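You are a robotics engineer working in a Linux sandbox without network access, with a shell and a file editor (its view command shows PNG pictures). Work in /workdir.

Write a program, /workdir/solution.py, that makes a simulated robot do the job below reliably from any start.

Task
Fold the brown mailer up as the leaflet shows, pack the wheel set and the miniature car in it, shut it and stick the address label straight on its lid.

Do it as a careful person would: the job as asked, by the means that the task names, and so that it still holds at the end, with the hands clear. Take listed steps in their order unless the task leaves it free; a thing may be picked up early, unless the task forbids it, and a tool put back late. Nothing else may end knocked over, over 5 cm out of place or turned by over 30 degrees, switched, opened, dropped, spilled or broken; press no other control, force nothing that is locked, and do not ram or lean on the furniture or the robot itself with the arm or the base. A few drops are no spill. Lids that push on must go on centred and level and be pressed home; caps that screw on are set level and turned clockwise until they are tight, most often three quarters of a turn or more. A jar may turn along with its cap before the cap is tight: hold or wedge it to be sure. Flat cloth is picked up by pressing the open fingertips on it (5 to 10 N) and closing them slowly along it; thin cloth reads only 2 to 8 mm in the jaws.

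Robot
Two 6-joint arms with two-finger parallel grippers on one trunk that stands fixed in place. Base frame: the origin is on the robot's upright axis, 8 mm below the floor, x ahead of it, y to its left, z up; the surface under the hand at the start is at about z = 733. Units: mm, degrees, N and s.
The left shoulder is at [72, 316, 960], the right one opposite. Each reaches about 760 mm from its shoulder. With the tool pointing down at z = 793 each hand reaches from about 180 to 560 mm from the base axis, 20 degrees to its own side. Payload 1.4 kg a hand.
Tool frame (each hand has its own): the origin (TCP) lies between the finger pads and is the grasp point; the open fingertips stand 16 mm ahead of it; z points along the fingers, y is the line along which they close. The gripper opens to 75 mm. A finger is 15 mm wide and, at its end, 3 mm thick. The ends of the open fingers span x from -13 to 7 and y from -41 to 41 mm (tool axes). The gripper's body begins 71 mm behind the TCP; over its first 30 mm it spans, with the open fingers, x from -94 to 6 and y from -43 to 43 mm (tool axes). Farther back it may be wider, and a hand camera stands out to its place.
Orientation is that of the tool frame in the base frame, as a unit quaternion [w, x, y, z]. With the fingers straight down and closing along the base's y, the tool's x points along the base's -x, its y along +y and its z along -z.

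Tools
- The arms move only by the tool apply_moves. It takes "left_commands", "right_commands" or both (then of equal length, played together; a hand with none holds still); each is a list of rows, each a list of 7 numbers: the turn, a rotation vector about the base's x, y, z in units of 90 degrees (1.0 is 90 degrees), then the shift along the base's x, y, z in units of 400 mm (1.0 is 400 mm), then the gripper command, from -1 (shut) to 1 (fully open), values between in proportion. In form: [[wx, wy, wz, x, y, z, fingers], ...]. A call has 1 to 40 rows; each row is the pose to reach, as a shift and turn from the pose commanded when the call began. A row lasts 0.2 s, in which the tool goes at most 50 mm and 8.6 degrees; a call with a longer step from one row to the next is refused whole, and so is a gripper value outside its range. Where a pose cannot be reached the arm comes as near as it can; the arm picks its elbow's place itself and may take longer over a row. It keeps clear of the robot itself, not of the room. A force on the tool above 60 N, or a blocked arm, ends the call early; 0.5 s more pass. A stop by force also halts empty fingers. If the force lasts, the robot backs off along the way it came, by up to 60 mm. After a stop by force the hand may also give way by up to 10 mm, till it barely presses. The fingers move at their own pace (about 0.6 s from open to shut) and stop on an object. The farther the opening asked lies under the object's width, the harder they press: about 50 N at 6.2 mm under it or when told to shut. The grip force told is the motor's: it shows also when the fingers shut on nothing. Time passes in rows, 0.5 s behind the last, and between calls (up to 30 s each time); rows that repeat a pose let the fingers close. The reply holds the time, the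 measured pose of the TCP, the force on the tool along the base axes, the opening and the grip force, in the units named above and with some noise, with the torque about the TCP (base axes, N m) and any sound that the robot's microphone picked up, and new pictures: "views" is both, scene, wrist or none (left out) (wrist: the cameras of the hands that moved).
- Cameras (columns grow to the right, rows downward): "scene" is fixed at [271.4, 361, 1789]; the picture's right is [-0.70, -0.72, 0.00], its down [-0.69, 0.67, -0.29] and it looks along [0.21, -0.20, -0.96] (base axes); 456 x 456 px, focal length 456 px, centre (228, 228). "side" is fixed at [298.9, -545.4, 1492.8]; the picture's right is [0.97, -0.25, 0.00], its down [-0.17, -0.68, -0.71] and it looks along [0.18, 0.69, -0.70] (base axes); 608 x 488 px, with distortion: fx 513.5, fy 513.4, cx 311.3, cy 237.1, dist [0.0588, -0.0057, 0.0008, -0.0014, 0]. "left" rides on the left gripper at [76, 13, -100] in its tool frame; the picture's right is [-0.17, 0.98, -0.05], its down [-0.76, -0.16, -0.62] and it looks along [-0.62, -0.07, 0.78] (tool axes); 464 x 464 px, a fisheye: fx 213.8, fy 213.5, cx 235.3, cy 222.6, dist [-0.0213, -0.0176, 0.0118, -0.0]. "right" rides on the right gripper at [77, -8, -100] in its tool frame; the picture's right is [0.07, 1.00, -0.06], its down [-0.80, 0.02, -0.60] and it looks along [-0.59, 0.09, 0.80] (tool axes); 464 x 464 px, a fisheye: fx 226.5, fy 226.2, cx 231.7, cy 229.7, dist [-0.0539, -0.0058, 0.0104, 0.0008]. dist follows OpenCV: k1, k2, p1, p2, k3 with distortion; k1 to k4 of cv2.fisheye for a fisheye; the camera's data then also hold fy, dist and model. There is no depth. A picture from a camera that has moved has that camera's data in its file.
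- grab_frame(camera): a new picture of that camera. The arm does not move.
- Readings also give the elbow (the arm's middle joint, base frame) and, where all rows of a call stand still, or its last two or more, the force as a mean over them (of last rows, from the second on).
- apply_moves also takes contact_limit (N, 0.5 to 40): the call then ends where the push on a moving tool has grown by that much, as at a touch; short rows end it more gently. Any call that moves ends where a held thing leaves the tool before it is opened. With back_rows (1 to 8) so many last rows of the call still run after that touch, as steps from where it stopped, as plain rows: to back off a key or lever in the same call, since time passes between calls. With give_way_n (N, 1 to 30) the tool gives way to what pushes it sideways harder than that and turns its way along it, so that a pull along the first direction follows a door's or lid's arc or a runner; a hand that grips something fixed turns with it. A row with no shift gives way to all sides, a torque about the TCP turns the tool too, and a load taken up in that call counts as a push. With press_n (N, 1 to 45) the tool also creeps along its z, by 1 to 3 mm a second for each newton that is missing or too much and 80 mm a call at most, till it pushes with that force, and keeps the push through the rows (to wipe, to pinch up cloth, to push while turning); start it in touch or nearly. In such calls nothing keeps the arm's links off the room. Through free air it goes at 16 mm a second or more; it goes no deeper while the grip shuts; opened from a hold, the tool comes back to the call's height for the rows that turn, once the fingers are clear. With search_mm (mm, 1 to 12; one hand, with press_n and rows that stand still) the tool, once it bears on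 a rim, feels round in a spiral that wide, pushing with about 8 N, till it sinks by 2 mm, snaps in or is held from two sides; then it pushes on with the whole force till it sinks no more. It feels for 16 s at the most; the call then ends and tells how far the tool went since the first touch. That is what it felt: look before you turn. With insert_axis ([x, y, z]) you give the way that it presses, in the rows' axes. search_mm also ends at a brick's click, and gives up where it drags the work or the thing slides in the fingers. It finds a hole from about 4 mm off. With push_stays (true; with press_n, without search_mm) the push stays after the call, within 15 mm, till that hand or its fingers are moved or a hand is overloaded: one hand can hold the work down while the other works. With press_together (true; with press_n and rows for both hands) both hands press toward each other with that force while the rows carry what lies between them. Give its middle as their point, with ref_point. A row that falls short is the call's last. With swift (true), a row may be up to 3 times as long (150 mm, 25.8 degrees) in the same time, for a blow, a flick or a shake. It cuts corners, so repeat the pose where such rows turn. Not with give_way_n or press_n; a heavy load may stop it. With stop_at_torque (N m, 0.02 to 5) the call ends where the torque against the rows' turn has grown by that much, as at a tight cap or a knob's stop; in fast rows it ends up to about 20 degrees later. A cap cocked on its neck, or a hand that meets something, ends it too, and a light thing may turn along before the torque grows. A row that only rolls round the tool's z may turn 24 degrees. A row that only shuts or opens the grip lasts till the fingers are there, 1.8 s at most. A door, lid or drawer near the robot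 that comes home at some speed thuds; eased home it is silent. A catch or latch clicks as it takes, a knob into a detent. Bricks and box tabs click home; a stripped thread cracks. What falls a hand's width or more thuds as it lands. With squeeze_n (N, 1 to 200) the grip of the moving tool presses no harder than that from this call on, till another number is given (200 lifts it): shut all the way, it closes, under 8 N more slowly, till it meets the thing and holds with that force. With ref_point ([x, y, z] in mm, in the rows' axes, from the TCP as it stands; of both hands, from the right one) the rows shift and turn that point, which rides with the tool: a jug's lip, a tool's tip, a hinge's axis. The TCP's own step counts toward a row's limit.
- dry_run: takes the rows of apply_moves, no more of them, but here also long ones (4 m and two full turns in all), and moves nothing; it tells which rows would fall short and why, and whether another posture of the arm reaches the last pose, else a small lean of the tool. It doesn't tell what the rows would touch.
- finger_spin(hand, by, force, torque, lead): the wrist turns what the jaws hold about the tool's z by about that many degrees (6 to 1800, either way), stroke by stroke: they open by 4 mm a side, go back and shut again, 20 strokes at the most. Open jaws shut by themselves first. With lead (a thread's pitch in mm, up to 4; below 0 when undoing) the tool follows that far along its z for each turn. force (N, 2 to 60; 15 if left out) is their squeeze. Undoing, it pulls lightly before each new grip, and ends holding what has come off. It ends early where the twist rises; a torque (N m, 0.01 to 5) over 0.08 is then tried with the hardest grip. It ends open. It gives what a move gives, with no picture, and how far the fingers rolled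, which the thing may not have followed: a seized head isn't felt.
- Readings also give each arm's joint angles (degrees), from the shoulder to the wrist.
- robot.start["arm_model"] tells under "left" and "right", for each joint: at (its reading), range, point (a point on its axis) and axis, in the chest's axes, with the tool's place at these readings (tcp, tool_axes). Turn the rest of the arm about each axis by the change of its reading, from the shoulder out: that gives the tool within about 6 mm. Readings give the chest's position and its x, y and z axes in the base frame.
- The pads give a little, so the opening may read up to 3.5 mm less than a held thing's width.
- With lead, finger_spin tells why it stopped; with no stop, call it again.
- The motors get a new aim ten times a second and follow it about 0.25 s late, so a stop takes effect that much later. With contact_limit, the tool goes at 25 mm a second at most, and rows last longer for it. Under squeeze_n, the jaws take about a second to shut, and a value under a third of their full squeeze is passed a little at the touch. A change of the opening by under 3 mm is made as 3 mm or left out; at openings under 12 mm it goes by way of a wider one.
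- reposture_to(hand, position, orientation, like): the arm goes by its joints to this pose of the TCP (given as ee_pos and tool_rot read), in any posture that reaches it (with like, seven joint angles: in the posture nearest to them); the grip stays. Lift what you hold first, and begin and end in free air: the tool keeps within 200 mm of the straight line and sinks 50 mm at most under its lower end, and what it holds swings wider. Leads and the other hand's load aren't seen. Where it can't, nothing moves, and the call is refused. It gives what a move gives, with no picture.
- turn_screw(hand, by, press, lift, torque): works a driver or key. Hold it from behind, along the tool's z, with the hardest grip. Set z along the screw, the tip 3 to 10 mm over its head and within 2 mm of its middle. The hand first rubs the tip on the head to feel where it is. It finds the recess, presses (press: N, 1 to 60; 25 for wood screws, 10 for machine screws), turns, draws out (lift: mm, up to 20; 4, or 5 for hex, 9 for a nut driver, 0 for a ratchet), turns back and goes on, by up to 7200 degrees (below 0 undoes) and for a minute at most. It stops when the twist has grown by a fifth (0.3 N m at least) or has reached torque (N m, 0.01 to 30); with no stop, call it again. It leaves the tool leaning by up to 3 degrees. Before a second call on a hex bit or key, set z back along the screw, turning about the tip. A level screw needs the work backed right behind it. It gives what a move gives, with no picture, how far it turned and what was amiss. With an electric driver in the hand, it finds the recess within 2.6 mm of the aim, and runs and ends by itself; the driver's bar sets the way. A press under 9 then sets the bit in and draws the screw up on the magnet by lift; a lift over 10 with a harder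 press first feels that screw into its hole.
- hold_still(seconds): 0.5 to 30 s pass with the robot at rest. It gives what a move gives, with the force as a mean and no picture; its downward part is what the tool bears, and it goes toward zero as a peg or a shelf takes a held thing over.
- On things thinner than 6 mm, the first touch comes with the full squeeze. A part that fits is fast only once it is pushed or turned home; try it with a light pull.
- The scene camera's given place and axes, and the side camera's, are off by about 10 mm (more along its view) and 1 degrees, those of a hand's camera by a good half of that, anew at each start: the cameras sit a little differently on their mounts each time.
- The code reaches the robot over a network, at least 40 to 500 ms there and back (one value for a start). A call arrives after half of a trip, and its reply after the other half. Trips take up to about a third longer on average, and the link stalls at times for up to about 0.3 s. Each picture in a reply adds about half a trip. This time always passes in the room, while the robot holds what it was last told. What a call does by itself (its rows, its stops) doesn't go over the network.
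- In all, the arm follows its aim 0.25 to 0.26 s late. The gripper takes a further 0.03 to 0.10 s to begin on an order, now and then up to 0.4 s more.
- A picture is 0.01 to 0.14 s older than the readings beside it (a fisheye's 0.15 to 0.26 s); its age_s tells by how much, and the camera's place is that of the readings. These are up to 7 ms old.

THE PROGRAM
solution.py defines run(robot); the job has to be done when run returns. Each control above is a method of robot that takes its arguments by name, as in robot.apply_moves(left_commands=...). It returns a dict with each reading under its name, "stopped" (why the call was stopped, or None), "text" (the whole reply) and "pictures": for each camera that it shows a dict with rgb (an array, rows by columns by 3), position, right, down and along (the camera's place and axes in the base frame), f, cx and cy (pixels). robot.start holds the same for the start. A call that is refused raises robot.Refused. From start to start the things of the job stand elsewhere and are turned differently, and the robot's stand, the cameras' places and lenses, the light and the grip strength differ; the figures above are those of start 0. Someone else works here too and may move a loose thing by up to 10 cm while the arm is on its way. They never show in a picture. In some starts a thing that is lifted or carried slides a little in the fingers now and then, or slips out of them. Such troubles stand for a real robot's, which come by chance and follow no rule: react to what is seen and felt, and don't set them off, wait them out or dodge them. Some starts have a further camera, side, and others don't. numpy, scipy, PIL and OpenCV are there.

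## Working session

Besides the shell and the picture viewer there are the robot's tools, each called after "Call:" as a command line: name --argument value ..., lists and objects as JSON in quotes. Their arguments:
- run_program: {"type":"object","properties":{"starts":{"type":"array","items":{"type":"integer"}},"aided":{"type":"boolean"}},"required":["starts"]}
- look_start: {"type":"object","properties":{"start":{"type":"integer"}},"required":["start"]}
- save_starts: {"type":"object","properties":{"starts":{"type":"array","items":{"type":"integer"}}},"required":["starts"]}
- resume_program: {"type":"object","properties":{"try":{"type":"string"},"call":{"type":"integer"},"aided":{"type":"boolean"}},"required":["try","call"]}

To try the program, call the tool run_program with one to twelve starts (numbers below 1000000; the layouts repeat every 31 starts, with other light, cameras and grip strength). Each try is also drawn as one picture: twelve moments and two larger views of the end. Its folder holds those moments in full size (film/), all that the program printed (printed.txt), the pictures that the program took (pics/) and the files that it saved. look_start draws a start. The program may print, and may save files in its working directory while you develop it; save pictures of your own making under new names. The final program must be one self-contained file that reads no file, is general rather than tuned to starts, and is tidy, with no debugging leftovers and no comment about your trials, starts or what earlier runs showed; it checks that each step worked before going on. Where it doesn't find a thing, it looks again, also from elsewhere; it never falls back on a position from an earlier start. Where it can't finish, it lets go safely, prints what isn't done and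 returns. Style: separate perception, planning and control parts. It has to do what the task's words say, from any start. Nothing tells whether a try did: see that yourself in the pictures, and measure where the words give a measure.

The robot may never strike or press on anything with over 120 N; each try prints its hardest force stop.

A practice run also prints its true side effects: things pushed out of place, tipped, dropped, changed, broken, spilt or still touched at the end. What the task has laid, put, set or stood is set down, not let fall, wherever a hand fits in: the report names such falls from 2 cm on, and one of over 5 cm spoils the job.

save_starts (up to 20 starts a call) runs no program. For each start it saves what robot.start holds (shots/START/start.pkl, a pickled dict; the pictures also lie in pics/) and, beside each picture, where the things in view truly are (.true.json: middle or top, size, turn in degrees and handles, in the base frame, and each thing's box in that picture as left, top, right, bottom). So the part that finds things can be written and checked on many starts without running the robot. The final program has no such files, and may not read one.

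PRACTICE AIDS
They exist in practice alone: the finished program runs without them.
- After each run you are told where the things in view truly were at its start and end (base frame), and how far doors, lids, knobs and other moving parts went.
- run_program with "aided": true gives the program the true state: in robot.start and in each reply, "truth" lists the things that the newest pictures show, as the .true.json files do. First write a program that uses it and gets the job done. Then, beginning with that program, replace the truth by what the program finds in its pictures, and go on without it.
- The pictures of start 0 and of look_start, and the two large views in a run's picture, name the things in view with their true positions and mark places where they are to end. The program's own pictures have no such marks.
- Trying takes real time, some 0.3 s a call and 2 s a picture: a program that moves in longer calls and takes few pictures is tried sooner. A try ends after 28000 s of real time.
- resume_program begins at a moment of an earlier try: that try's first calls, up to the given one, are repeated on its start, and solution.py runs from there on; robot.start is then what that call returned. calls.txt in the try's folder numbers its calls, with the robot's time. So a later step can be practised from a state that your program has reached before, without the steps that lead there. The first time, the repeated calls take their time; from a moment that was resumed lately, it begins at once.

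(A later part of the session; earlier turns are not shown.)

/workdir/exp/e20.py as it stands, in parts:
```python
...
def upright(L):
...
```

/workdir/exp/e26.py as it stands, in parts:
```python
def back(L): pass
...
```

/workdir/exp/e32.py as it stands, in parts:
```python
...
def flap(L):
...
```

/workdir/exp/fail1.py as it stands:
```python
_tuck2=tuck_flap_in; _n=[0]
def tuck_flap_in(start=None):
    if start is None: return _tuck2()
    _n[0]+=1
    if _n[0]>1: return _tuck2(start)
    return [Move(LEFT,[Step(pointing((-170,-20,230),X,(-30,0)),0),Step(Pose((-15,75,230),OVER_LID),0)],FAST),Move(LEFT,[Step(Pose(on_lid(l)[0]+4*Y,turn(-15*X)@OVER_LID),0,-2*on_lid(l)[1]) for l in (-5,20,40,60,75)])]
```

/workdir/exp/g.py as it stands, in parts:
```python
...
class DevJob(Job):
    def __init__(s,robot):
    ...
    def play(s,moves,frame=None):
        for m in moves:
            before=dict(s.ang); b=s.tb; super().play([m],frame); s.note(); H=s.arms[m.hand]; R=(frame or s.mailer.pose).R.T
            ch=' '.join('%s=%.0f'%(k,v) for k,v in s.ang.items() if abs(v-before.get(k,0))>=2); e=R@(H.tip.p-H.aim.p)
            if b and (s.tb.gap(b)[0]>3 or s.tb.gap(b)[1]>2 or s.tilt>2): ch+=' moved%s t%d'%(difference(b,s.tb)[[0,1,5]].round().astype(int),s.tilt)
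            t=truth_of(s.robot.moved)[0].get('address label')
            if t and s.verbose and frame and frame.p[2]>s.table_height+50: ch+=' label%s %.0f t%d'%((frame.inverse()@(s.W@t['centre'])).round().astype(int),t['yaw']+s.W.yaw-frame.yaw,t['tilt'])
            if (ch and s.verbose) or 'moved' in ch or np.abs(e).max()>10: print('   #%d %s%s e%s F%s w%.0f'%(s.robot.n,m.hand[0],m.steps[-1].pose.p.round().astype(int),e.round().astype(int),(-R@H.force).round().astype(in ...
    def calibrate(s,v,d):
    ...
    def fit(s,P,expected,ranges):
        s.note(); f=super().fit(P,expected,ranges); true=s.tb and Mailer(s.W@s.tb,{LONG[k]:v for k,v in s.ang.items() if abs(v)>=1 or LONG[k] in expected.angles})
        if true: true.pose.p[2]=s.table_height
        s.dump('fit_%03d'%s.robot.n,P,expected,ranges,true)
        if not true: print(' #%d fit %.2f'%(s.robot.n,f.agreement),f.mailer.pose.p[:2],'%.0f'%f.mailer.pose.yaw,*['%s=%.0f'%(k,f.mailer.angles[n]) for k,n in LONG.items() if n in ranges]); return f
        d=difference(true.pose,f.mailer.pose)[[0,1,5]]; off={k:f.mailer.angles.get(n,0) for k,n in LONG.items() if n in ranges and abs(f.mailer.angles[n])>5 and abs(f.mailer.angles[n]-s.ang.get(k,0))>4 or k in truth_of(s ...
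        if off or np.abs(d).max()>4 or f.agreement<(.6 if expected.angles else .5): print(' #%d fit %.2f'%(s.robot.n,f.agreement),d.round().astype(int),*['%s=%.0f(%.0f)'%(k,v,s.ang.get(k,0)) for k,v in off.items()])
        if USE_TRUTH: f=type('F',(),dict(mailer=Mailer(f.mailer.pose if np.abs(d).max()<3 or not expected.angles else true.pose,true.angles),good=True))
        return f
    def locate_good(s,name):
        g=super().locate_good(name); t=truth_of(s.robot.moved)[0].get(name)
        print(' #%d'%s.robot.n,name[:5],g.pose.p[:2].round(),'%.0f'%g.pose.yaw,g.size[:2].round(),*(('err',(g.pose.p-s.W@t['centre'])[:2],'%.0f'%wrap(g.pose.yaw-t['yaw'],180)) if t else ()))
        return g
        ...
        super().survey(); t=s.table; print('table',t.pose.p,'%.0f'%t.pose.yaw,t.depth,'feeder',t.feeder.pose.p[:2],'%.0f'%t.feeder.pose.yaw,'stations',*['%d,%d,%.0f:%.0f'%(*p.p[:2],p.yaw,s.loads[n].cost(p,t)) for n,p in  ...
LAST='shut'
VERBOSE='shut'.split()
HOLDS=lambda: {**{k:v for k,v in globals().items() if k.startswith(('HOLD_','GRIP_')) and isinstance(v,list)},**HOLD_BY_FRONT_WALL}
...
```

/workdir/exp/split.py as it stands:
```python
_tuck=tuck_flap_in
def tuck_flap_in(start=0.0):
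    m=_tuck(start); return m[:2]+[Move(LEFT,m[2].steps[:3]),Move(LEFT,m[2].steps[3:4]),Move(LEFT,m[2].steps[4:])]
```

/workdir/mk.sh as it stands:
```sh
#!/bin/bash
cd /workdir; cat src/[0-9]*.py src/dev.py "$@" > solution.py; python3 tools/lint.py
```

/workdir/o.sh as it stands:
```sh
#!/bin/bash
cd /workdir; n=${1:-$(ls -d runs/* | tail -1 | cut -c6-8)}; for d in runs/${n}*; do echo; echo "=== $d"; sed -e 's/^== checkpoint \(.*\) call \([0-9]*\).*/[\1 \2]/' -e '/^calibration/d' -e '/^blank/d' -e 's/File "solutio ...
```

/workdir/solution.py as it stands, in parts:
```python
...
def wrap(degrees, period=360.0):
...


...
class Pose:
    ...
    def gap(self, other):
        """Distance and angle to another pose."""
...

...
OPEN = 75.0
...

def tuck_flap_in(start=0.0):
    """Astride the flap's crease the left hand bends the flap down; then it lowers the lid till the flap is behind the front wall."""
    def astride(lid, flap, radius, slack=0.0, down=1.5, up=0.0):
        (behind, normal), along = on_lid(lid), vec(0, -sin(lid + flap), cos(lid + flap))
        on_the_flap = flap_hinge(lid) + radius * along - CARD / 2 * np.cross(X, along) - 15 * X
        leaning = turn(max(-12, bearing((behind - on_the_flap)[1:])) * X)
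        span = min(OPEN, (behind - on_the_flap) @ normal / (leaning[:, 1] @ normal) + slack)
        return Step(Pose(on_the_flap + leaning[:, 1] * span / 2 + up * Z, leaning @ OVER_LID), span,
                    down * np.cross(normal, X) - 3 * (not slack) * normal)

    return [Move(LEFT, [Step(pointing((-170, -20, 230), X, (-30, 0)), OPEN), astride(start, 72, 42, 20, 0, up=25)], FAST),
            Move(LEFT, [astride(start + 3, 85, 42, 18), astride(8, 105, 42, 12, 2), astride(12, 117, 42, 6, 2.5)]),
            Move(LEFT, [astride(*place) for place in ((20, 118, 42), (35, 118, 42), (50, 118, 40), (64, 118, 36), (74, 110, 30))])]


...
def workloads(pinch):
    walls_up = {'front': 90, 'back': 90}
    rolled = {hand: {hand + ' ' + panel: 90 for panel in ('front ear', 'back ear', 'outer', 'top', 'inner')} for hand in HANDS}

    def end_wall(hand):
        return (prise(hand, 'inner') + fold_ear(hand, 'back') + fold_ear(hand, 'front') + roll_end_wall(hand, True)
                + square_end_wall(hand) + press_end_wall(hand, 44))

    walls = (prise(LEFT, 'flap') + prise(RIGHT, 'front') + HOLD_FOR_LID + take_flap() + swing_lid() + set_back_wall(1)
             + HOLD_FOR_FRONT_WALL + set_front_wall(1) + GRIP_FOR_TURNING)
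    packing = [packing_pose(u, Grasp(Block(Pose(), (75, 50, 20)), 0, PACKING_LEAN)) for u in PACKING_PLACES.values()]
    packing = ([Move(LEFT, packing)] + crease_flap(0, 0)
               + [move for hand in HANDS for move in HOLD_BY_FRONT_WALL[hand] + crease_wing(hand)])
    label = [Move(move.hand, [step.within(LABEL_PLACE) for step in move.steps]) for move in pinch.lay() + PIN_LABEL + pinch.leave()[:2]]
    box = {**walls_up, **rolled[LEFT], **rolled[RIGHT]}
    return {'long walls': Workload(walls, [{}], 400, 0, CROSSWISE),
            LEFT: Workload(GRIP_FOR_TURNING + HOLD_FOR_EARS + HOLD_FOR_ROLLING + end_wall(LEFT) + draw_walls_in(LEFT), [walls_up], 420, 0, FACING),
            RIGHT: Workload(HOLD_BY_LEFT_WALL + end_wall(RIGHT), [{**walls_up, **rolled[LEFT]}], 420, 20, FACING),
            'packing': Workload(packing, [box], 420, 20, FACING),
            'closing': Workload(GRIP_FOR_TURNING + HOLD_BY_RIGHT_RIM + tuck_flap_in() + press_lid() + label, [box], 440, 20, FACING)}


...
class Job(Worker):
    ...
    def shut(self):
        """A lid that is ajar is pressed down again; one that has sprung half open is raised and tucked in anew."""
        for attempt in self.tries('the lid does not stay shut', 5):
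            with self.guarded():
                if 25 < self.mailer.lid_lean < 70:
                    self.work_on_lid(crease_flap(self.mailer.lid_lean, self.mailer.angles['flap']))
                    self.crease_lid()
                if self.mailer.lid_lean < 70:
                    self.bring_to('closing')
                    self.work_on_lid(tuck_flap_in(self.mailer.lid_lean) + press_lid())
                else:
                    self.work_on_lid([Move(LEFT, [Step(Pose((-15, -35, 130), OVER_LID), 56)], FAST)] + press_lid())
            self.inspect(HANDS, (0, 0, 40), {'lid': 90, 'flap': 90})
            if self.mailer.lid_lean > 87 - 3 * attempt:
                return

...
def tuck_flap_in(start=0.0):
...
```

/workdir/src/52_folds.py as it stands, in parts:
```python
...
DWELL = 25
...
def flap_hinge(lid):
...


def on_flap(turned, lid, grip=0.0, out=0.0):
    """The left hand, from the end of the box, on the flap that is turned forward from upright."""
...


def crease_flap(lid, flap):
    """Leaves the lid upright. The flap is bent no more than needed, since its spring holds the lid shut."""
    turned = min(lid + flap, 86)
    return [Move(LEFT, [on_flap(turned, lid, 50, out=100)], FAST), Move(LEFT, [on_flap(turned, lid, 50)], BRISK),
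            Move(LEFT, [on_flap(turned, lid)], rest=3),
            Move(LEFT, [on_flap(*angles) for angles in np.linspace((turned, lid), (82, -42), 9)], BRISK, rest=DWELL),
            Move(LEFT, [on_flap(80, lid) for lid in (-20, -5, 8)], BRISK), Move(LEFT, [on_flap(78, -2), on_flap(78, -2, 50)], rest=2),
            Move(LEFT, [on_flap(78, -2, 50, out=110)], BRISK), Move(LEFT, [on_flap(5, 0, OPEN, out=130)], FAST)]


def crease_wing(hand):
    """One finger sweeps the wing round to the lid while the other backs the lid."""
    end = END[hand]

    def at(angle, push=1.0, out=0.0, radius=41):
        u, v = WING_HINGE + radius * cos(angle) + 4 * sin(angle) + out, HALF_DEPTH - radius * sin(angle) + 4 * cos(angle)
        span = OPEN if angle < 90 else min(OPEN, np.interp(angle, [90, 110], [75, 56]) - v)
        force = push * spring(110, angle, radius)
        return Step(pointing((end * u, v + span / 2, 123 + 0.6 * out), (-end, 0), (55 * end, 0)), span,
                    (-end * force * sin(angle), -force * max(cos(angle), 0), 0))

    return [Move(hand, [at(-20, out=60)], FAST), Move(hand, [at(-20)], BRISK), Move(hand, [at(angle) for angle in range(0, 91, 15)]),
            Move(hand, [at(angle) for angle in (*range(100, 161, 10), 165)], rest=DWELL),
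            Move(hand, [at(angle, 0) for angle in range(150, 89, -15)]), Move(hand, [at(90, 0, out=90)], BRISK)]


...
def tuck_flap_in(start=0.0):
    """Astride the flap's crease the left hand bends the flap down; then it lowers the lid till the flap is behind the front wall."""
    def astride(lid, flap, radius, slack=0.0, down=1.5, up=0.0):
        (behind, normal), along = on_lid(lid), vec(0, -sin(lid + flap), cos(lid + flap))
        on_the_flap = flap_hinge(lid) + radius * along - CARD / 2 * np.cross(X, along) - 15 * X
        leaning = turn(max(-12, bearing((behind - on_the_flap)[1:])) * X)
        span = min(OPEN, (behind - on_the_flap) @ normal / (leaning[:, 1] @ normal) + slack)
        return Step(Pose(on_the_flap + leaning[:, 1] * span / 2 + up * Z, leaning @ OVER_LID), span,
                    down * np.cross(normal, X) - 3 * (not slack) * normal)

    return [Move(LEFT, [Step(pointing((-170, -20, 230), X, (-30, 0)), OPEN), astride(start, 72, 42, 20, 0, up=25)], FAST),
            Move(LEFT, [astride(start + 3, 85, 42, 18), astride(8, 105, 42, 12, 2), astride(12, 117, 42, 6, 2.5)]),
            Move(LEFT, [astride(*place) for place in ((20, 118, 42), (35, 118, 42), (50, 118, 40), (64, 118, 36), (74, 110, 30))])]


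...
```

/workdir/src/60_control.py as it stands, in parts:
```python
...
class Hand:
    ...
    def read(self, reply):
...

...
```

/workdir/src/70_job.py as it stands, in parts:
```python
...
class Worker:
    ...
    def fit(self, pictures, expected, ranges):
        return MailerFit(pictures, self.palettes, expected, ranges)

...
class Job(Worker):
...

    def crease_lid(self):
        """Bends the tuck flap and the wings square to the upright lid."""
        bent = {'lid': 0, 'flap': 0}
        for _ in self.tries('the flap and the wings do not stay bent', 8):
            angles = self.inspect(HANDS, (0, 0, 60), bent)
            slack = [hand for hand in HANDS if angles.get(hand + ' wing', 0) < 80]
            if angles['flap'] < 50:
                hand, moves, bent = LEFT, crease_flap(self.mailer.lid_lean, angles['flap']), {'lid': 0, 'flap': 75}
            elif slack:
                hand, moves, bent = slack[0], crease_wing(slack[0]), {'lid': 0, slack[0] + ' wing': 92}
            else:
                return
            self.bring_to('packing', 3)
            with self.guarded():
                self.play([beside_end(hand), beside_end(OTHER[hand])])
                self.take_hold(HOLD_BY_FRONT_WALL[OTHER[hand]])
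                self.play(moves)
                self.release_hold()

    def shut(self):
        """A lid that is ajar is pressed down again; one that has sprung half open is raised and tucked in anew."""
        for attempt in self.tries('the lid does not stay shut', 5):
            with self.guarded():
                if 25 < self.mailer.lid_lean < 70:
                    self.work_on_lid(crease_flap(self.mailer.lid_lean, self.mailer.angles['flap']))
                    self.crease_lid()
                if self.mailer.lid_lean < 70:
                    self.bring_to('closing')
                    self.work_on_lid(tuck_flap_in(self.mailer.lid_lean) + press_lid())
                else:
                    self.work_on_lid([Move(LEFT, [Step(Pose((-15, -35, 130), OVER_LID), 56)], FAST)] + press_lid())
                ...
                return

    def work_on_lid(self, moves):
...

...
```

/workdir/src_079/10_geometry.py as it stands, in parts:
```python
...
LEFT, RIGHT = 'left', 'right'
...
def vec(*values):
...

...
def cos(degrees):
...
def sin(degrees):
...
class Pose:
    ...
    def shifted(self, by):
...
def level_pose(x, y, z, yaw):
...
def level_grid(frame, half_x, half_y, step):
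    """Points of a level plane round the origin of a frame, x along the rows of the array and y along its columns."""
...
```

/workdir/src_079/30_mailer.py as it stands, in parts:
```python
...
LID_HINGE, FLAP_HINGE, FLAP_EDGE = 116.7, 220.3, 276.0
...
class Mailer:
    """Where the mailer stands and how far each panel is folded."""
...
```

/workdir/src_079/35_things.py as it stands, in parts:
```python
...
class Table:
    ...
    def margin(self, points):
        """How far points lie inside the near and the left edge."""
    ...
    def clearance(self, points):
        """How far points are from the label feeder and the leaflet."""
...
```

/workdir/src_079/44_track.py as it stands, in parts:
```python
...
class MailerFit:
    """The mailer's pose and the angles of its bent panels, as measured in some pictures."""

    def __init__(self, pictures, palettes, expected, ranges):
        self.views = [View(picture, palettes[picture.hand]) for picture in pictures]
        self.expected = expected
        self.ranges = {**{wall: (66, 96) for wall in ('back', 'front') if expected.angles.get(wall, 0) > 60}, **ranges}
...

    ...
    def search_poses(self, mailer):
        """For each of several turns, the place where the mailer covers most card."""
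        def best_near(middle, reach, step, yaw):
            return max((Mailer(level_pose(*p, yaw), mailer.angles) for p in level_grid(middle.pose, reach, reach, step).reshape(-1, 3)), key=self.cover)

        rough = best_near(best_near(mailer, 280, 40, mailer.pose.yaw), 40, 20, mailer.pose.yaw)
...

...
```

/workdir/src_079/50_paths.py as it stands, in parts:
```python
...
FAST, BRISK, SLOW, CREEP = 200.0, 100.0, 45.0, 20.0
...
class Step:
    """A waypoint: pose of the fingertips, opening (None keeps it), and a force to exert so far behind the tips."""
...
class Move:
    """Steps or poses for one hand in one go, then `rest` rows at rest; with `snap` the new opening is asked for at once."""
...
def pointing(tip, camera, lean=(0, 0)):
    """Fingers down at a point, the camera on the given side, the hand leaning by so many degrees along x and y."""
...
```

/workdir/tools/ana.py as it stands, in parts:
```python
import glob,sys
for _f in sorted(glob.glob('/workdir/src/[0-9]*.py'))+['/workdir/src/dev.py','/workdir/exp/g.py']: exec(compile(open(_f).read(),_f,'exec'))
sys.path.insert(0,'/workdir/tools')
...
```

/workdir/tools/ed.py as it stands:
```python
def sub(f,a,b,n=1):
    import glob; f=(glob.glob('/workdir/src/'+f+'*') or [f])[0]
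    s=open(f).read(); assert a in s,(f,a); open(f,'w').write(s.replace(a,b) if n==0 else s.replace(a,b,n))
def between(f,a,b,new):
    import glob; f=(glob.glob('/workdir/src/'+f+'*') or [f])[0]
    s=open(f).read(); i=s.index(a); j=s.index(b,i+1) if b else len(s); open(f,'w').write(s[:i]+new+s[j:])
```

```bash
cd /workdir && cat tools/vfit.py; python3 tools/vfit.py 083_start47 491; ls -t /tmp/*.png *.png 2>/dev/null | head -2
```

```text
import sys; args=sys.argv[1:]; __name__='x'
exec(open('/workdir/tools/tfit.py').read())
ims=[]; S=float(os.environ.get('S',2.2))
for a in args:
    r,s,n,*k=a.split('_'); P,pal,exp,rng,true=loadfit(f'runs/{r}_start{s}/fit_{n}.pkl'); F=MailerFit(P,pal,exp,rng)
    for p in [P[int(i)] for i in k] or P:
        q=p.project(np.vstack((true or F.mailer).rims())).astype(int); a0=np.maximum(q.min(0)-8,0); b=q.max(0)+8
        im=cv2.resize((255*(p.rgb[...,::-1]/230)**.7*(0.6+0.4*p.clear[...,None]))[a0[1]:b[1],a0[0]:b[0]].clip(0,255).astype(np.uint8),None,fx=S,fy=S,interpolation=cv2.INTER_CUBIC)
        for m,c in ((true,(0,0,255)),(F.mailer,(0,255,0))):
            if m:
                pts=m.edges()[0]; pts=pts[~m.hides(pts,p.pose.p)]
                for x in (p.project(pts)-a0+.5)*S: cv2.circle(im,(x*16).astype(int),18,c,-1,cv2.LINE_AA,4)
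        ims.append(im)
cv2.imwrite('/tmp/m.png',mont(ims,int(os.environ.get('C',2))))
/tmp/m.pngTraceback (most recent call last):
  File "/workdir/tools/vfit.py", line 5, in <module>
    r,s,n,*k=a.split('_'); P,pal,exp,rng,true=loadfit(f'runs/{r}_start{s}/fit_{n}.pkl'); F=MailerFit(P,pal,exp,rng)
    ^^^^^^^^
ValueError: not enough values to unpack (expected at least 3, got 2)
```

```bash
cd /workdir && sed -i 's/np.vstack((true or F.mailer).rims())/np.vstack((true or F.mailer).rims()+F.mailer.rims())/' tools/vfit.py; S=1.3 python3 tools/vfit.py 083_47_491
```

```text
(no output)
```

View /tmp/m.png

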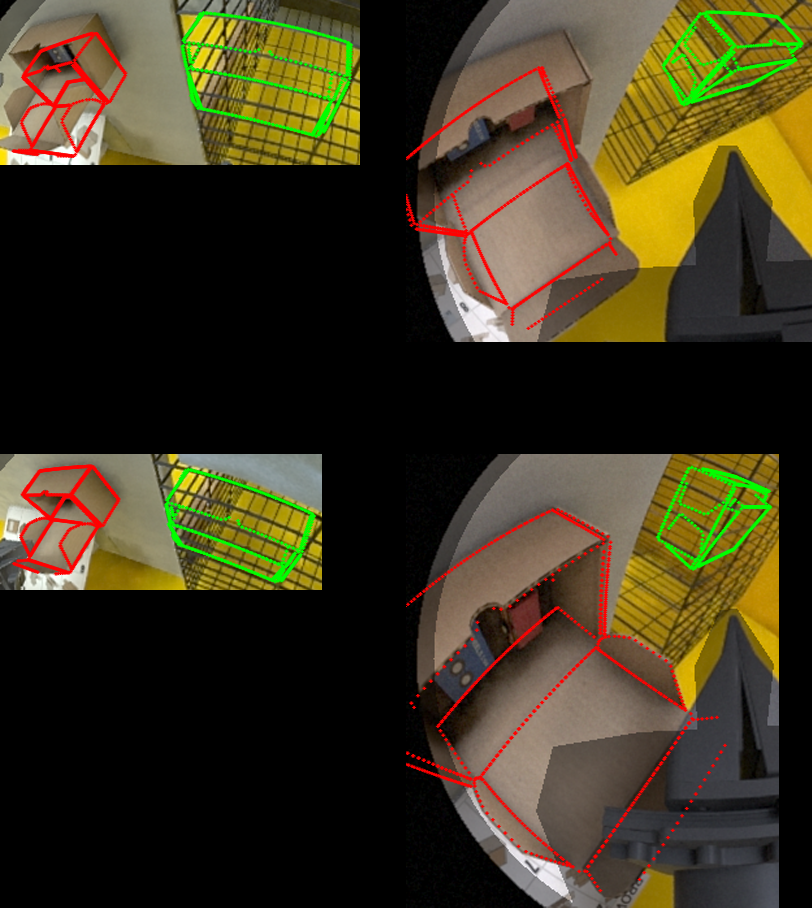

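```bash
cd /workdir && cat > /tmp/e5.py <<'EOF'
exec(open('/workdir/tools/ed.py').read())
sub('44_','def __init__(self, pictures, palettes, expected, ranges):','def __init__(self, pictures, palettes, table, expected, ranges):')
sub('44_','self.expected = expected','self.table, self.expected = table, expected')
sub('44_','''        """For each of several turns, the place where the mailer covers most card."""
        def best_near(middle, reach, step, yaw):
            return max((Mailer(level_pose(*p, yaw), mailer.angles) for p in level_grid(middle.pose, reach, reach, step).reshape(-1, 3)), key=self.cover)
''','''        """For each of several turns, the place on the table where the mailer covers most card."""
        def best_near(middle, reach, step, yaw):
            places = [p for p in level_grid(middle.pose, reach, reach, step).reshape(-1, 3) if min(self.table.margin(p), self.table.clearance(p)) > 0]
            return max((Mailer(level_pose(*p, yaw), mailer.angles) for p in places), key=self.cover, default=middle)
''')
sub('70_','MailerFit(pictures, self.palettes, expected, ranges)','MailerFit(pictures, self.palettes, self.table, expected, ranges)')
between('52_','def crease_flap','            Move(LEFT, [on_flap(80, lid)','''def crease_flap(lid, flap, extra=0.0):
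    """Leaves the lid upright. The flap is bent no more than needed, since its spring holds the lid shut."""
    bend = np.linspace((lid + flap, lid), (82 + extra / 4, -42 - 3 * extra / 4), 9)
    return [Move(LEFT, [on_flap(lid + flap, lid, 50, out=100)], FAST), Move(LEFT, [on_flap(lid + flap, lid, 50)], BRISK),
            Move(LEFT, [on_flap(lid + flap, lid)], rest=3), Move(LEFT, [on_flap(*angles) for angles in bend], BRISK, rest=DWELL),
''')
sub('52_','def crease_wing','''def raise_lid(start):
    """Shut fingers reach in between flap and wing and lead the half open lid back."""
    def at(lid, out=0.0):
        turned = min(lid + 84, 86)
        return Step(on_flap(turned, lid, out=out).pose.shifted(on_flap(lid + 84, lid).pose.p - on_flap(turned, lid).pose.p - 15 * X), 0)

    return [Move(LEFT, [at(start, 100)], FAST), Move(LEFT, [at(start)], BRISK),
            Move(LEFT, [at(lid) for lid in np.linspace(start, -40, 8)], rest=DWELL), Move(LEFT, [at(-20), at(0), at(0, 110)])]


def crease_wing''')
sub('70_','''    def crease_lid(self):
        """Bends the tuck flap and the wings square to the upright lid."""''','''    def crease_lid(self, extra=0):
        """Bends the tuck flap and the wings about square to the upright lid."""''')
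sub('70_','''            if angles['flap'] < 50:
                hand, moves, bent = LEFT, crease_flap(self.mailer.lid_lean, angles['flap']), {'lid': 0, 'flap': 75}''','''            if angles['flap'] < 50 or extra:
                hand, moves, bent, extra = LEFT, crease_flap(self.mailer.lid_lean, angles['flap'], extra), {'lid': 0, 'flap': 70}, 0''')
sub('70_','''                    self.work_on_lid(crease_flap(self.mailer.lid_lean, self.mailer.angles['flap']))
                    self.crease_lid()''','''                    self.work_on_lid(raise_lid(self.mailer.lid_lean))
                    self.crease_lid(extra=20)''')
EOF
python3 /tmp/e5.py; sed -i 's/MailerFit(P,pal,exp,rng)/MailerFit(P,pal,Table(Pose((150,520,727)),900,Block(Pose(),(1,1,1))),exp,rng)/' tools/vfit.py tools/tfit.py; ./mk.sh exp/g.py exp/split.py exp/fail1.py
```

```text
(no output)
```

Call:
resume_program --try "080_start47" --call 368 --aided true

```text
start 47: the program ran to its end; ended at 1402 s after 225 calls; force stops 0; side effects: none; picture: runs/084_start47/film.png
truly, at the start (base frame, mm): brown mailer middle [341.0, -96.0, 727.0], turned -107.0 degrees; wheel set middle [421.0, 283.0, 734.0], turned -32.0 degrees; brown mailer inside top [345.0, -97.0, 728.0], turned -107.0 degrees; miniature car middle [472.0, 126.0, 736.0], turned -130.0 degrees; address label middle [402.0, -372.0, 800.0], turned -72.0 degrees; brown mailer right back ear middle [390.0, -224.0, 727.0], turned to 0.0 degrees (shut 90.0, open 0.0); brown mailer right outer wall middle [306.0, -211.0, 727.0], turned to -0.0 degrees (shut 90.0, open 0.0); brown mailer right wall top middle [296.0, -244.0, 727.0], turned to 0.0 degrees (shut 90.0, open 0.0); label feeder middle [443.0, -358.0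, 763.0], turned -72.0 degrees; brown mailer right inner wall middle [286.0, -277.0, 727.0], turned to 0.0 degrees (shut 90.0, open 0.0); brown mailer right lid wing middle [473.0, -240.0, 727.0], turned to 0.0 degrees (shut 90.0, open 0.0); brown mailer left front ear middle [292.0, 32.0, 727.0], turned to -0.0 degrees (shut 90.0, open 0.0); brown mailer back wall middle [422.0, -120.0, 727.0], turned to -0.0 degrees (shut 90.0, open 0.0); brown mailer right front ear middle [230.0, -176.0, 727.0], turned to -0.0 degrees (shut 90.0, open 0.0); brown mailer lid middle [502.0, -144.0, 727.0], turned to -0.0 degrees (shut 90.0, open 0.0); brown mailer left outer wall middle [375.0, 19.0, 727.0], turned to -0.0 degrees (shut 90.0, open 0.0)
truly, at the end (base frame, mm): brown mailer middle [441.0, 164.0, 727.0], turned -81.0 degrees; wheel set middle [446.0, 148.0, 737.0], turned 12.0 degrees; brown mailer inside top [445.0, 164.0, 728.0], turned -81.0 degrees; miniature car middle [424.0, 203.0, 739.0], turned -165.0 degrees; address label middle [402.0, -372.0, 800.0], turned -72.0 degrees; brown mailer right lid wing middle [453.0, 89.0, 810.0], turned to 93.1 degrees (shut 90.0, open 0.0); brown mailer left lid wing middle [430.0, 238.0, 810.0], turned to 95.3 degrees (shut 90.0, open 0.0); brown mailer right wall top middle [454.0, 80.0, 790.0], turned to 88.9 degrees (shut 90.0, open 0.0); brown mailer left wall top middle [428.0, 248.0, 790.0], turned to 80.2 degrees (shut 90.0, open 0.0); brown mailer tuck flap middle [394.0, 156.0, 859.0], turned to 55.1 degrees (shut 90.0, open 0.0); brown mailer right outer wall middle [455.0, 76.0, 758.0], turned to 89.6 degrees (shut 90.0, open 0.0); brown mailer left outer wall middle [428.0, 251.0, 758.0], turned to 89.6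 degrees (shut 90.0, open 0.0); brown mailer right inner wall middle [454.0, 83.0, 759.0], turned to 90.5 degrees (shut 90.0, open 0.0); brown mailer left inner wall middle [429.0, 244.0, 760.0], turned to 99.1 degrees (shut 90.0, open 0.0); brown mailer lid middle [457.0, 166.0, 827.0], turned to 44.2 degrees (shut 90.0, open 0.0); brown mailer front wall middle [389.0, 156.0, 758.0], turned to 90.6 degrees (shut 90.0, open 0.0)
truly, parts that move: brown mailer right back ear turns from 90 (shut) to 0 (open) degrees: 0 at the start, 0 to 0 on the way, 0 at the end; brown mailer right outer wall turns from 90 (shut) to 0 (open) degrees: -0 at the start, -0 to 90.4 on the way, 89.6 at the end; brown mailer right wall top turns from 90 (shut) to 0 (open) degrees: 0 at the start, 0 to 89.1 on the way, 88.9 at the end; brown mailer right inner wall turns from 90 (shut) to 0 (open) degrees: 0 at the start, 0 to 90.5 on the way, 90.5 at the end; brown mailer right lid wing turns from 90 (shut) to 0 (open) degrees: 0 at the start, 0 to 97.6 on the way, 93.1 at the end; brown mailer left front ear turns from 90 (shut) to 0 (open) degrees: -0 at the start, -0 to -0 on the way, -0 at the end; brown mailer back wall turns from 90 (shut) to 0 (open) degrees: -0 at the start, -0 to 91.2 on the way, 90.5 at the end; brown mailer right front ear turns from 90 (shut) to 0 (open) degrees: -0 at the start, -0 to -0 on the way, -0 at the end
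```

```bash
cd /workdir && ./o.sh
```

```text
=== runs/084_start47
resumed crease_lid 080_start47 0.30
 #377 l[ -90 -100 102] e[-1 -1 -1] F[-1 -2 1] w40 moved[-149 18 7] t0
 #385 l[-15 1 81] e[ 1 10 5] F[-2 -4 -3] w0 lid=63
 #386 l[-15 -41 74] e[-5 -1 -6] F[ 0 0 -1] w75 lid=84 flap=52 moved[-2 -5 2] t0
 #387 l[-15 -42 60] e[-5 1 1] F[ 2 2 -9] w75 lid=86
 #388 l[-15 -42 60] e[-6 0 -1] F[ 0 2 -19] w75 flap=41
 #389 l[-15 -41 70] e[-3 1 -1] F[ 0 -1 1] w75 lid=78 flap=56
 #390 l[-15 -41 150] e[-3 0 -3] F[1 1 1] w75 lid=54
#400 left hand out of reach (row 10: meet the robot's body; short by 6.0 mm and 3.0 degrees)
Backing off: left hand out of reach, approached as far as the arm can: row 1 (row 1: the arm would meet the robot's body; short by 6.0
 #434 l[-50 -46 115] e[0 2 2] F[0 1 1] w0 lid=41
 #436 l[-50 98 167] e[ 0 -2 -1] F[-1 2 -1] w0 lid=-28 flap=49
 #437 l[-160 -55 180] e[ 1 1 -2] F[-1 1 -1] w0 lid=-4
 #441 fit 0.83 [1 0 0] flap=45(49)
 #445 l[-30 -54 32] e[1 1 1] F[ 1 2 -1] w40 moved[ 0 16 5] t0
 #446 l[-30 -54 32] e[2 4 2] F[-1 1 0] w2 moved[ 5 -15 -4] t0
 #450 l[ -90 -100 102] e[ 1 1 -1] F[-1 -2 0] w40 lid=-2 flap=60 moved[155 -32 -11] t0
 #451 fit 0.82 [ 0 -2 0] flap=50(60)
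 #460 l[-35 38 192] e[1 1 1] F[1 0 0] w2 lid=-5 flap=48
Backing off: the left hand did not get to its place
 #466 r[ 105 -100 106] e[-1 0 -2] F[ 1 -1 1] w41 moved[10 54 -7] t0
 #477 l[-30 -54 32] e[1 0 1] F[2 3 0] w40 moved[ 0 14 3] t0
 #478 l[-30 -54 32] e[1 4 3] F[ 0 1 -1] w2 lid=-10 moved[ 3 -13 -2] t0
 #482 l[ -90 -100 102] e[ 0 0 -2] F[-2 -1 -1] w40 lid=-3 flap=58 moved[ -4 -51 4] t0
 #492 l[-35 39 191] e[0 2 0] F[1 0 1] w2 lid=-6 flap=50
 #493 l[-35 91 146] e[ 7 -8 18] F[ 0 5 -7] w2 B=84 lid=-10 F=87 flap=99 moved[ 6 27 -3] t0
 #494 l[-35 8 173] e[0 6 0] F[-1 -3 0] w2 B=90 lid=10 F=89 flap=68 moved[-6 -9 4] t2
 #495 l[-35 26 175] e[1 1 3] F[1 1 0] w50 lid=8 flap=62
 #499 r[ 105 -100 106] e[1 0 0] F[ 1 -1 1] w40 moved[ 1 -7 0] t0
 #510 l[ -90 -100 102] e[-1 -1 -2] F[0 1 1] w40 lid=3 moved[-160 1 8] t0
 #518 l[-15 23 136] e[-1 -5 1] F[ 0 -1 -2] w49 lid=14 flap=110
 #519 l[-15 -13 98] e[ -2 -15 -8] F[ 0 -2 -2] w46 lid=64 flap=91
 #520 l[-15 -19 83] e[ -3 -13 -8] F[-1 0 -3] w46 lid=74 flap=88
 #521 l[-15 -24 73] e[ -2 -10 -4] F[ 0 3 -6] w47 lid=78 flap=85
 #522 l[-15 -41 74] e[-2 -1 -4] F[-1 0 -1] w75 lid=83 flap=63
 #523 l[-15 -42 60] e[-1 0 2] F[ 1 0 -8] w75 lid=86 flap=50
 #524 l[-15 -42 60] e[-3 -2 -1] F[ 0 3 -21] w75 flap=37
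 #525 l[-15 -41 70] e[0 1 1] F[0 0 0] w75 lid=77 flap=50
 #526 l[-15 -41 150] e[-1 -1 -1] F[1 0 1] w75 lid=54 flap=55
#536 left hand out of reach (row 10: meet the robot's body; short by 10.0 mm and 6.0 degrees)
Backing off: left hand out of reach, approached as far as the arm can: row 1 (row 1: the arm would meet the robot's body; short by 9.0
 #561 fit 0.85 [ 1 -1 0] flap=59(55)
#568 left hand out of reach (row 3: meet the robot's body; short by 4.0 mm and 3.0 degrees)
Backing off: left hand out of reach, approached as far as the arm can: row 1 (row 1: the arm would meet the robot's body; short by 5.0
do | shut | tries | <run_path>.Failure: the lid does not stay shut
```

```bash
cd /workdir && cat > /tmp/e6.py <<'EOF'
exec(open('/workdir/tools/ed.py').read())
between('52_','def raise_lid','def crease_wing','''def raise_lid(start, flap):
    """Shut fingers lead the half open lid back by the edge of its flap."""
    def at(lid, ahead=0.0, up=0.0):
        edge = flap_hinge(lid) + (FLAP_EDGE - FLAP_HINGE) * vec(0, -sin(lid + flap), cos(lid + flap))
        return Step(pointing(edge + (-15, 3 - ahead, up - 24), X, (-10, -15)), 0)

    return [Move(LEFT, [at(start, 30, 70)], FAST), Move(LEFT, [at(start, 30)], BRISK),
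            Move(LEFT, [at(lid) for lid in np.linspace(start, -30, 8)], rest=DWELL), Move(LEFT, [at(5, 30), at(5, 30, 50)])]


''')
sub('52_','def crease_flap(lid, flap, extra=0.0):','def crease_flap(lid, flap):')
sub('52_','(82 + extra / 4, -42 - 3 * extra / 4)','(86, -38)')
sub('70_','def crease_lid(self, extra=0):','def crease_lid(self):')
sub('70_','''            if angles['flap'] < 50 or extra:
                hand, moves, bent, extra = LEFT, crease_flap(self.mailer.lid_lean, angles['flap'], extra), {'lid': 0, 'flap': 70}, 0''','''            if angles['flap'] < 45:
                hand, moves, bent = LEFT, crease_flap(self.mailer.lid_lean, angles['flap']), {'lid': 0, 'flap': 65}''')
sub('70_','''raise_lid(self.mailer.lid_lean))
                    self.crease_lid(extra=20)''','''raise_lid(self.mailer.lid_lean, self.mailer.angles['flap']))
                    self.crease_lid()''')
sub('70_',"bent = {'lid': 0, 'flap': 0}","bent = {'lid': 0, 'flap': int(self.mailer.angles['flap'])}")
sub('52_','slack=0.0, down=1.5,','slack=0.0, down=3.0,')
sub('52_','- 3 * (not slack) * normal','- 2.4 * (not slack) * normal')
sub('52_','astride(start, 72, 42, 20, 0, up=25)','astride(start, 72, 46, 20, 0, up=25)')
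sub('52_','astride(start + 3, 85, 42, 18), astride(8, 105, 42, 12, 2), astride(12, 117, 42, 6, 2.5)','astride(start + 3, 85, 44, 18, 1.5), astride(8, 105, 43, 12, 2.5), astride(12, 120, 42, 6)')
sub('52_','((20, 118, 42), (35, 118, 42), (50, 118, 40), (64, 118, 36), (74, 110, 30))','((20, 120, 42), (35, 120, 42), (50, 120, 40), (64, 118, 36), (74, 110, 30, 0, 2))')
EOF
python3 /tmp/e6.py; ./mk.sh exp/g.py exp/split.py exp/fail1.py
```

```text
(no output)
```

Call:
resume_program --try "080_start47" --call 368 --aided true

```text
start 47: the program ran to its end; ended at 1158 s after 91 calls; force stops 0; side effects: none; picture: runs/085_start47/film.png
truly, at the start (base frame, mm): brown mailer middle [341.0, -96.0, 727.0], turned -107.0 degrees; wheel set middle [421.0, 283.0, 734.0], turned -32.0 degrees; brown mailer inside top [345.0, -97.0, 728.0], turned -107.0 degrees; miniature car middle [472.0, 126.0, 736.0], turned -130.0 degrees; address label middle [402.0, -372.0, 800.0], turned -72.0 degrees; brown mailer right back ear middle [390.0, -224.0, 727.0], turned to 0.0 degrees (shut 90.0, open 0.0); brown mailer right outer wall middle [306.0, -211.0, 727.0], turned to -0.0 degrees (shut 90.0, open 0.0); brown mailer right wall top middle [296.0, -244.0, 727.0], turned to 0.0 degrees (shut 90.0, open 0.0); label feeder middle [443.0, -358.0, 763.0], turned -72.0 degrees; brown mailer right inner wall middle [286.0, -277.0, 727.0], turned to 0.0 degrees (shut 90.0, open 0.0); brown mailer right lid wing middle [473.0, -240.0, 727.0], turned to 0.0 degrees (shut 90.0, open 0.0); brown mailer left front ear middle [292.0, 32.0, 727.0], turned to -0.0 degrees (shut 90.0, open 0.0); brown mailer back wall middle [422.0, -120.0, 727.0], turned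 to -0.0 degrees (shut 90.0, open 0.0); brown mailer right front ear middle [230.0, -176.0, 727.0], turned to -0.0 degrees (shut 90.0, open 0.0); brown mailer lid middle [502.0, -144.0, 727.0], turned to -0.0 degrees (shut 90.0, open 0.0); brown mailer left outer wall middle [375.0, 19.0, 727.0], turned to -0.0 degrees (shut 90.0, open 0.0)
truly, at the end (base frame, mm): brown mailer middle [446.0, 161.0, 727.0], turned -80.0 degrees; wheel set middle [449.0, 140.0, 737.0], turned 8.0 degrees; brown mailer inside top [450.0, 162.0, 728.0], turned -80.0 degrees; miniature car middle [434.0, 195.0, 739.0], turned -173.0 degrees; address label middle [402.0, -372.0, 800.0], turned -72.0 degrees; brown mailer right wall top middle [461.0, 77.0, 790.0], turned to 89.1 degrees (shut 90.0, open 0.0); brown mailer left wall top middle [431.0, 245.0, 790.0], turned to 80.4 degrees (shut 90.0, open 0.0); brown mailer right outer wall middle [461.0, 74.0, 758.0], turned to 89.6 degrees (shut 90.0, open 0.0); brown mailer right lid wing middle [460.0, 87.0, 764.0], turned to 92.9 degrees (shut 90.0, open 0.0); brown mailer right inner wall middle [460.0, 81.0, 759.0], turned to 90.3 degrees (shut 90.0, open 0.0); brown mailer left outer wall middle [430.0, 248.0, 758.0], turned to 89.6 degrees (shut 90.0, open 0.0); brown mailer left lid wing middle [434.0, 235.0, 764.0], turned to 95.1 degrees (shut 90.0, open 0.0); brown mailer left inner wall middle [432.0, 241.0, 760.0], turned to 98.8 degrees (shut 90.0, open 0.0); brown mailer lid middle [446.0, 161.0, 787.0], turned to 91.5 degrees (shut 90.0, open 0.0); brown mailer front wall middle [393.0, 152.0, 758.0], turned to 89.3 degrees (shut 90.0, open 0.0); brown mailer tuck flap middle [396.0, 152.0, 757.0], turned to 88.1 degrees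 (shut 90.0, open 0.0)
truly, parts that move: brown mailer right back ear turns from 90 (shut) to 0 (open) degrees: 0 at the start, 0 to 0 on the way, 0 at the end; brown mailer right outer wall turns from 90 (shut) to 0 (open) degrees: -0 at the start, -0 to 90.4 on the way, 89.6 at the end; brown mailer right wall top turns from 90 (shut) to 0 (open) degrees: 0 at the start, 0 to 89.1 on the way, 89.1 at the end; brown mailer right inner wall turns from 90 (shut) to 0 (open) degrees: 0 at the start, 0 to 90.3 on the way, 90.3 at the end; brown mailer right lid wing turns from 90 (shut) to 0 (open) degrees: 0 at the start, 0 to 93.1 on the way, 92.9 at the end; brown mailer left front ear turns from 90 (shut) to 0 (open) degrees: -0 at the start, -0 to -0 on the way, -0 at the end; brown mailer back wall turns from 90 (shut) to 0 (open) degrees: -0 at the start, -0 to 91.2 on the way, 91 at the end; brown mailer right front ear turns from 90 (shut) to 0 (open) degrees: -0 at the start, -0 to -0 on the way, -0 at the end
```

```bash
cd /workdir && ./o.sh | tail -n +10
```

```text
 #389 l[-15 -41 70] e[-3 2 -1] F[ 0 0 -1] w75 lid=79 flap=56
 #390 l[-15 -41 150] e[-3 -1 -3] F[0 0 1] w75 lid=54
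 #403 l[-15 81 179] e[-1 -3 0] F[1 2 0] w0 B=88 lid=-26 flap=53
 #404 l[-15 -33 218] e[-1 -1 -2] F[-1 0 2] w0 lid=-5
 #415 l[-15 23 134] e[-5 18 0] F[ 1 -5 -6] w47 lid=-12 flap=64
#416 stopped in row 8 (left hand): the held thing left the tool
Backing off: the left hand did not get to its place
 #435 l[-30 -54 32] e[ 0 -1 0] F[ 1 1 -1] w2 moved[ 0 -4 1] t0
 #439 l[ -90 -100 102] e[ 2 -2 0] F[-1 -2 1] w40 moved[ 3 12 -5] t0
 #447 l[-15 23 134] e[-2 -6 -3] F[-1 -2 -2] w49 lid=16 flap=114
 #448 l[-15 -12 98] e[-1 -5 -2] F[-2 0 -5] w44 lid=55
 #449 l[-15 -19 83] e[-2 -3 -1] F[ 0 0 -4] w44 lid=66
 #450 l[-15 -24 73] e[-1 -1 1] F[ 2 2 -4] w48 lid=73 flap=105
 #451 l[-15 -41 74] e[-2 5 -3] F[-1 0 -2] w75 lid=79 flap=99
 #452 l[-15 -42 60] e[-3 3 -3] F[-1 -3 -2] w75 lid=91 flap=88
[shut 459]
```

```bash
cd /workdir && cat > /tmp/e7.py <<'EOF'
exec(open('/workdir/tools/ed.py').read())
sub('52_','def tuck_flap_in(start=0.0):','def tuck_flap_in(start, flap_at_rest):')
sub('52_','''    return [Move(LEFT, [Step(pointing((-170, -20, 230), X, (-30, 0)), OPEN), astride(start, 72, 46, 20, 0, up=25)], FAST),
            Move(LEFT, [astride(start + 3, 85, 44, 18, 1.5), astride(8, 105, 43, 12, 2.5),''','''    above, touching = (astride(start, np.clip(flap_at_rest, 50, 75), 42, 20, 0, up) for up in (30, 0))
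    return [Move(LEFT, [Step(pointing((-170, -20, 230), X, (-30, 0)), OPEN), above], FAST),
            Move(LEFT, [touching, astride(start + 3, 85, 42, 18, 1.5), astride(8, 105, 42, 12, 2.5),''')
sub('56_','tuck_flap_in()','tuck_flap_in(0, 65)')
sub('70_','tuck_flap_in(self.mailer.lid_lean)',"tuck_flap_in(self.mailer.lid_lean, self.mailer.angles['flap'])")
g='/workdir/exp/g.py'
sub(g,"if b and (s.tb.gap(b)[0]>3 or s.tb.gap(b)[1]>2 or s.tilt>2):","if b and (s.tb.gap(b)[0]>6 or s.tb.gap(b)[1]>3 or s.tilt>2) and not (frame and frame.p[0]>100 and s.tb.gap(frame)[0]<12 and s.tilt<3):")
sub(g,"        if off or np.abs(d)","        off={k:v for k,v in off.items() if not (k=='flap' and (s.ang.get(k,0)<0 or s.ang.get('lid',0)>80) or k[1:] in('be','fe') and s.ang.get(k[0]+'O',0)>85)}\n        if off or np.abs(d)")
sub(g,"        print(' #%d'%s.robot.n,name[:5]","        if t and (np.abs((g.pose.p-s.W@t['centre'])[:2]).max()>6 or abs(wrap(g.pose.yaw-t['yaw'],180))>5): print(' #%d'%s.robot.n,name[:5]")
sub(g,"VERBOSE='shut'.split()","VERBOSE=''.split()")
sub(g,"LAST='shut'","LAST=None")
sub(g,"if (ch and s.verbose) or","if (ch and s.verbose) or (abs(m.steps[-1].pose.p[0]+15)<.1 and m.steps[-1].push.any() and 40<m.steps[-1].grip<60) or")
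EOF
python3 /tmp/e7.py; ./mk.sh exp/g.py; cat > o.sh <<'EOF'
#!/bin/bash
cd /workdir; n=${1:-$(ls -d runs/* | tail -1 | cut -c6-8)}; for d in runs/${n}*; do echo; echo "=== $d"; sed -e 's/^== checkpoint \(.*\) call \([0-9]*\).*/[\1 \2]/' -e '/^calibration/d' -e '/^blank/d' -e 's/File "solution.py", line [0-9]*, in //g' -e 's/  */ /g' -e 's/\[ /[/g' -e '/^#[0-9]* hardest press/d' -e 's/\[fold_/[/; s/\[roll_/[/' $d/out.txt | cut -c1-150 | tail -n ${2:-400} | awk '/^\[/{printf "%s",$0; p=1; next} {if(p)print ""; p=0; print}'; done
EOF
```

```text
(no output)
```

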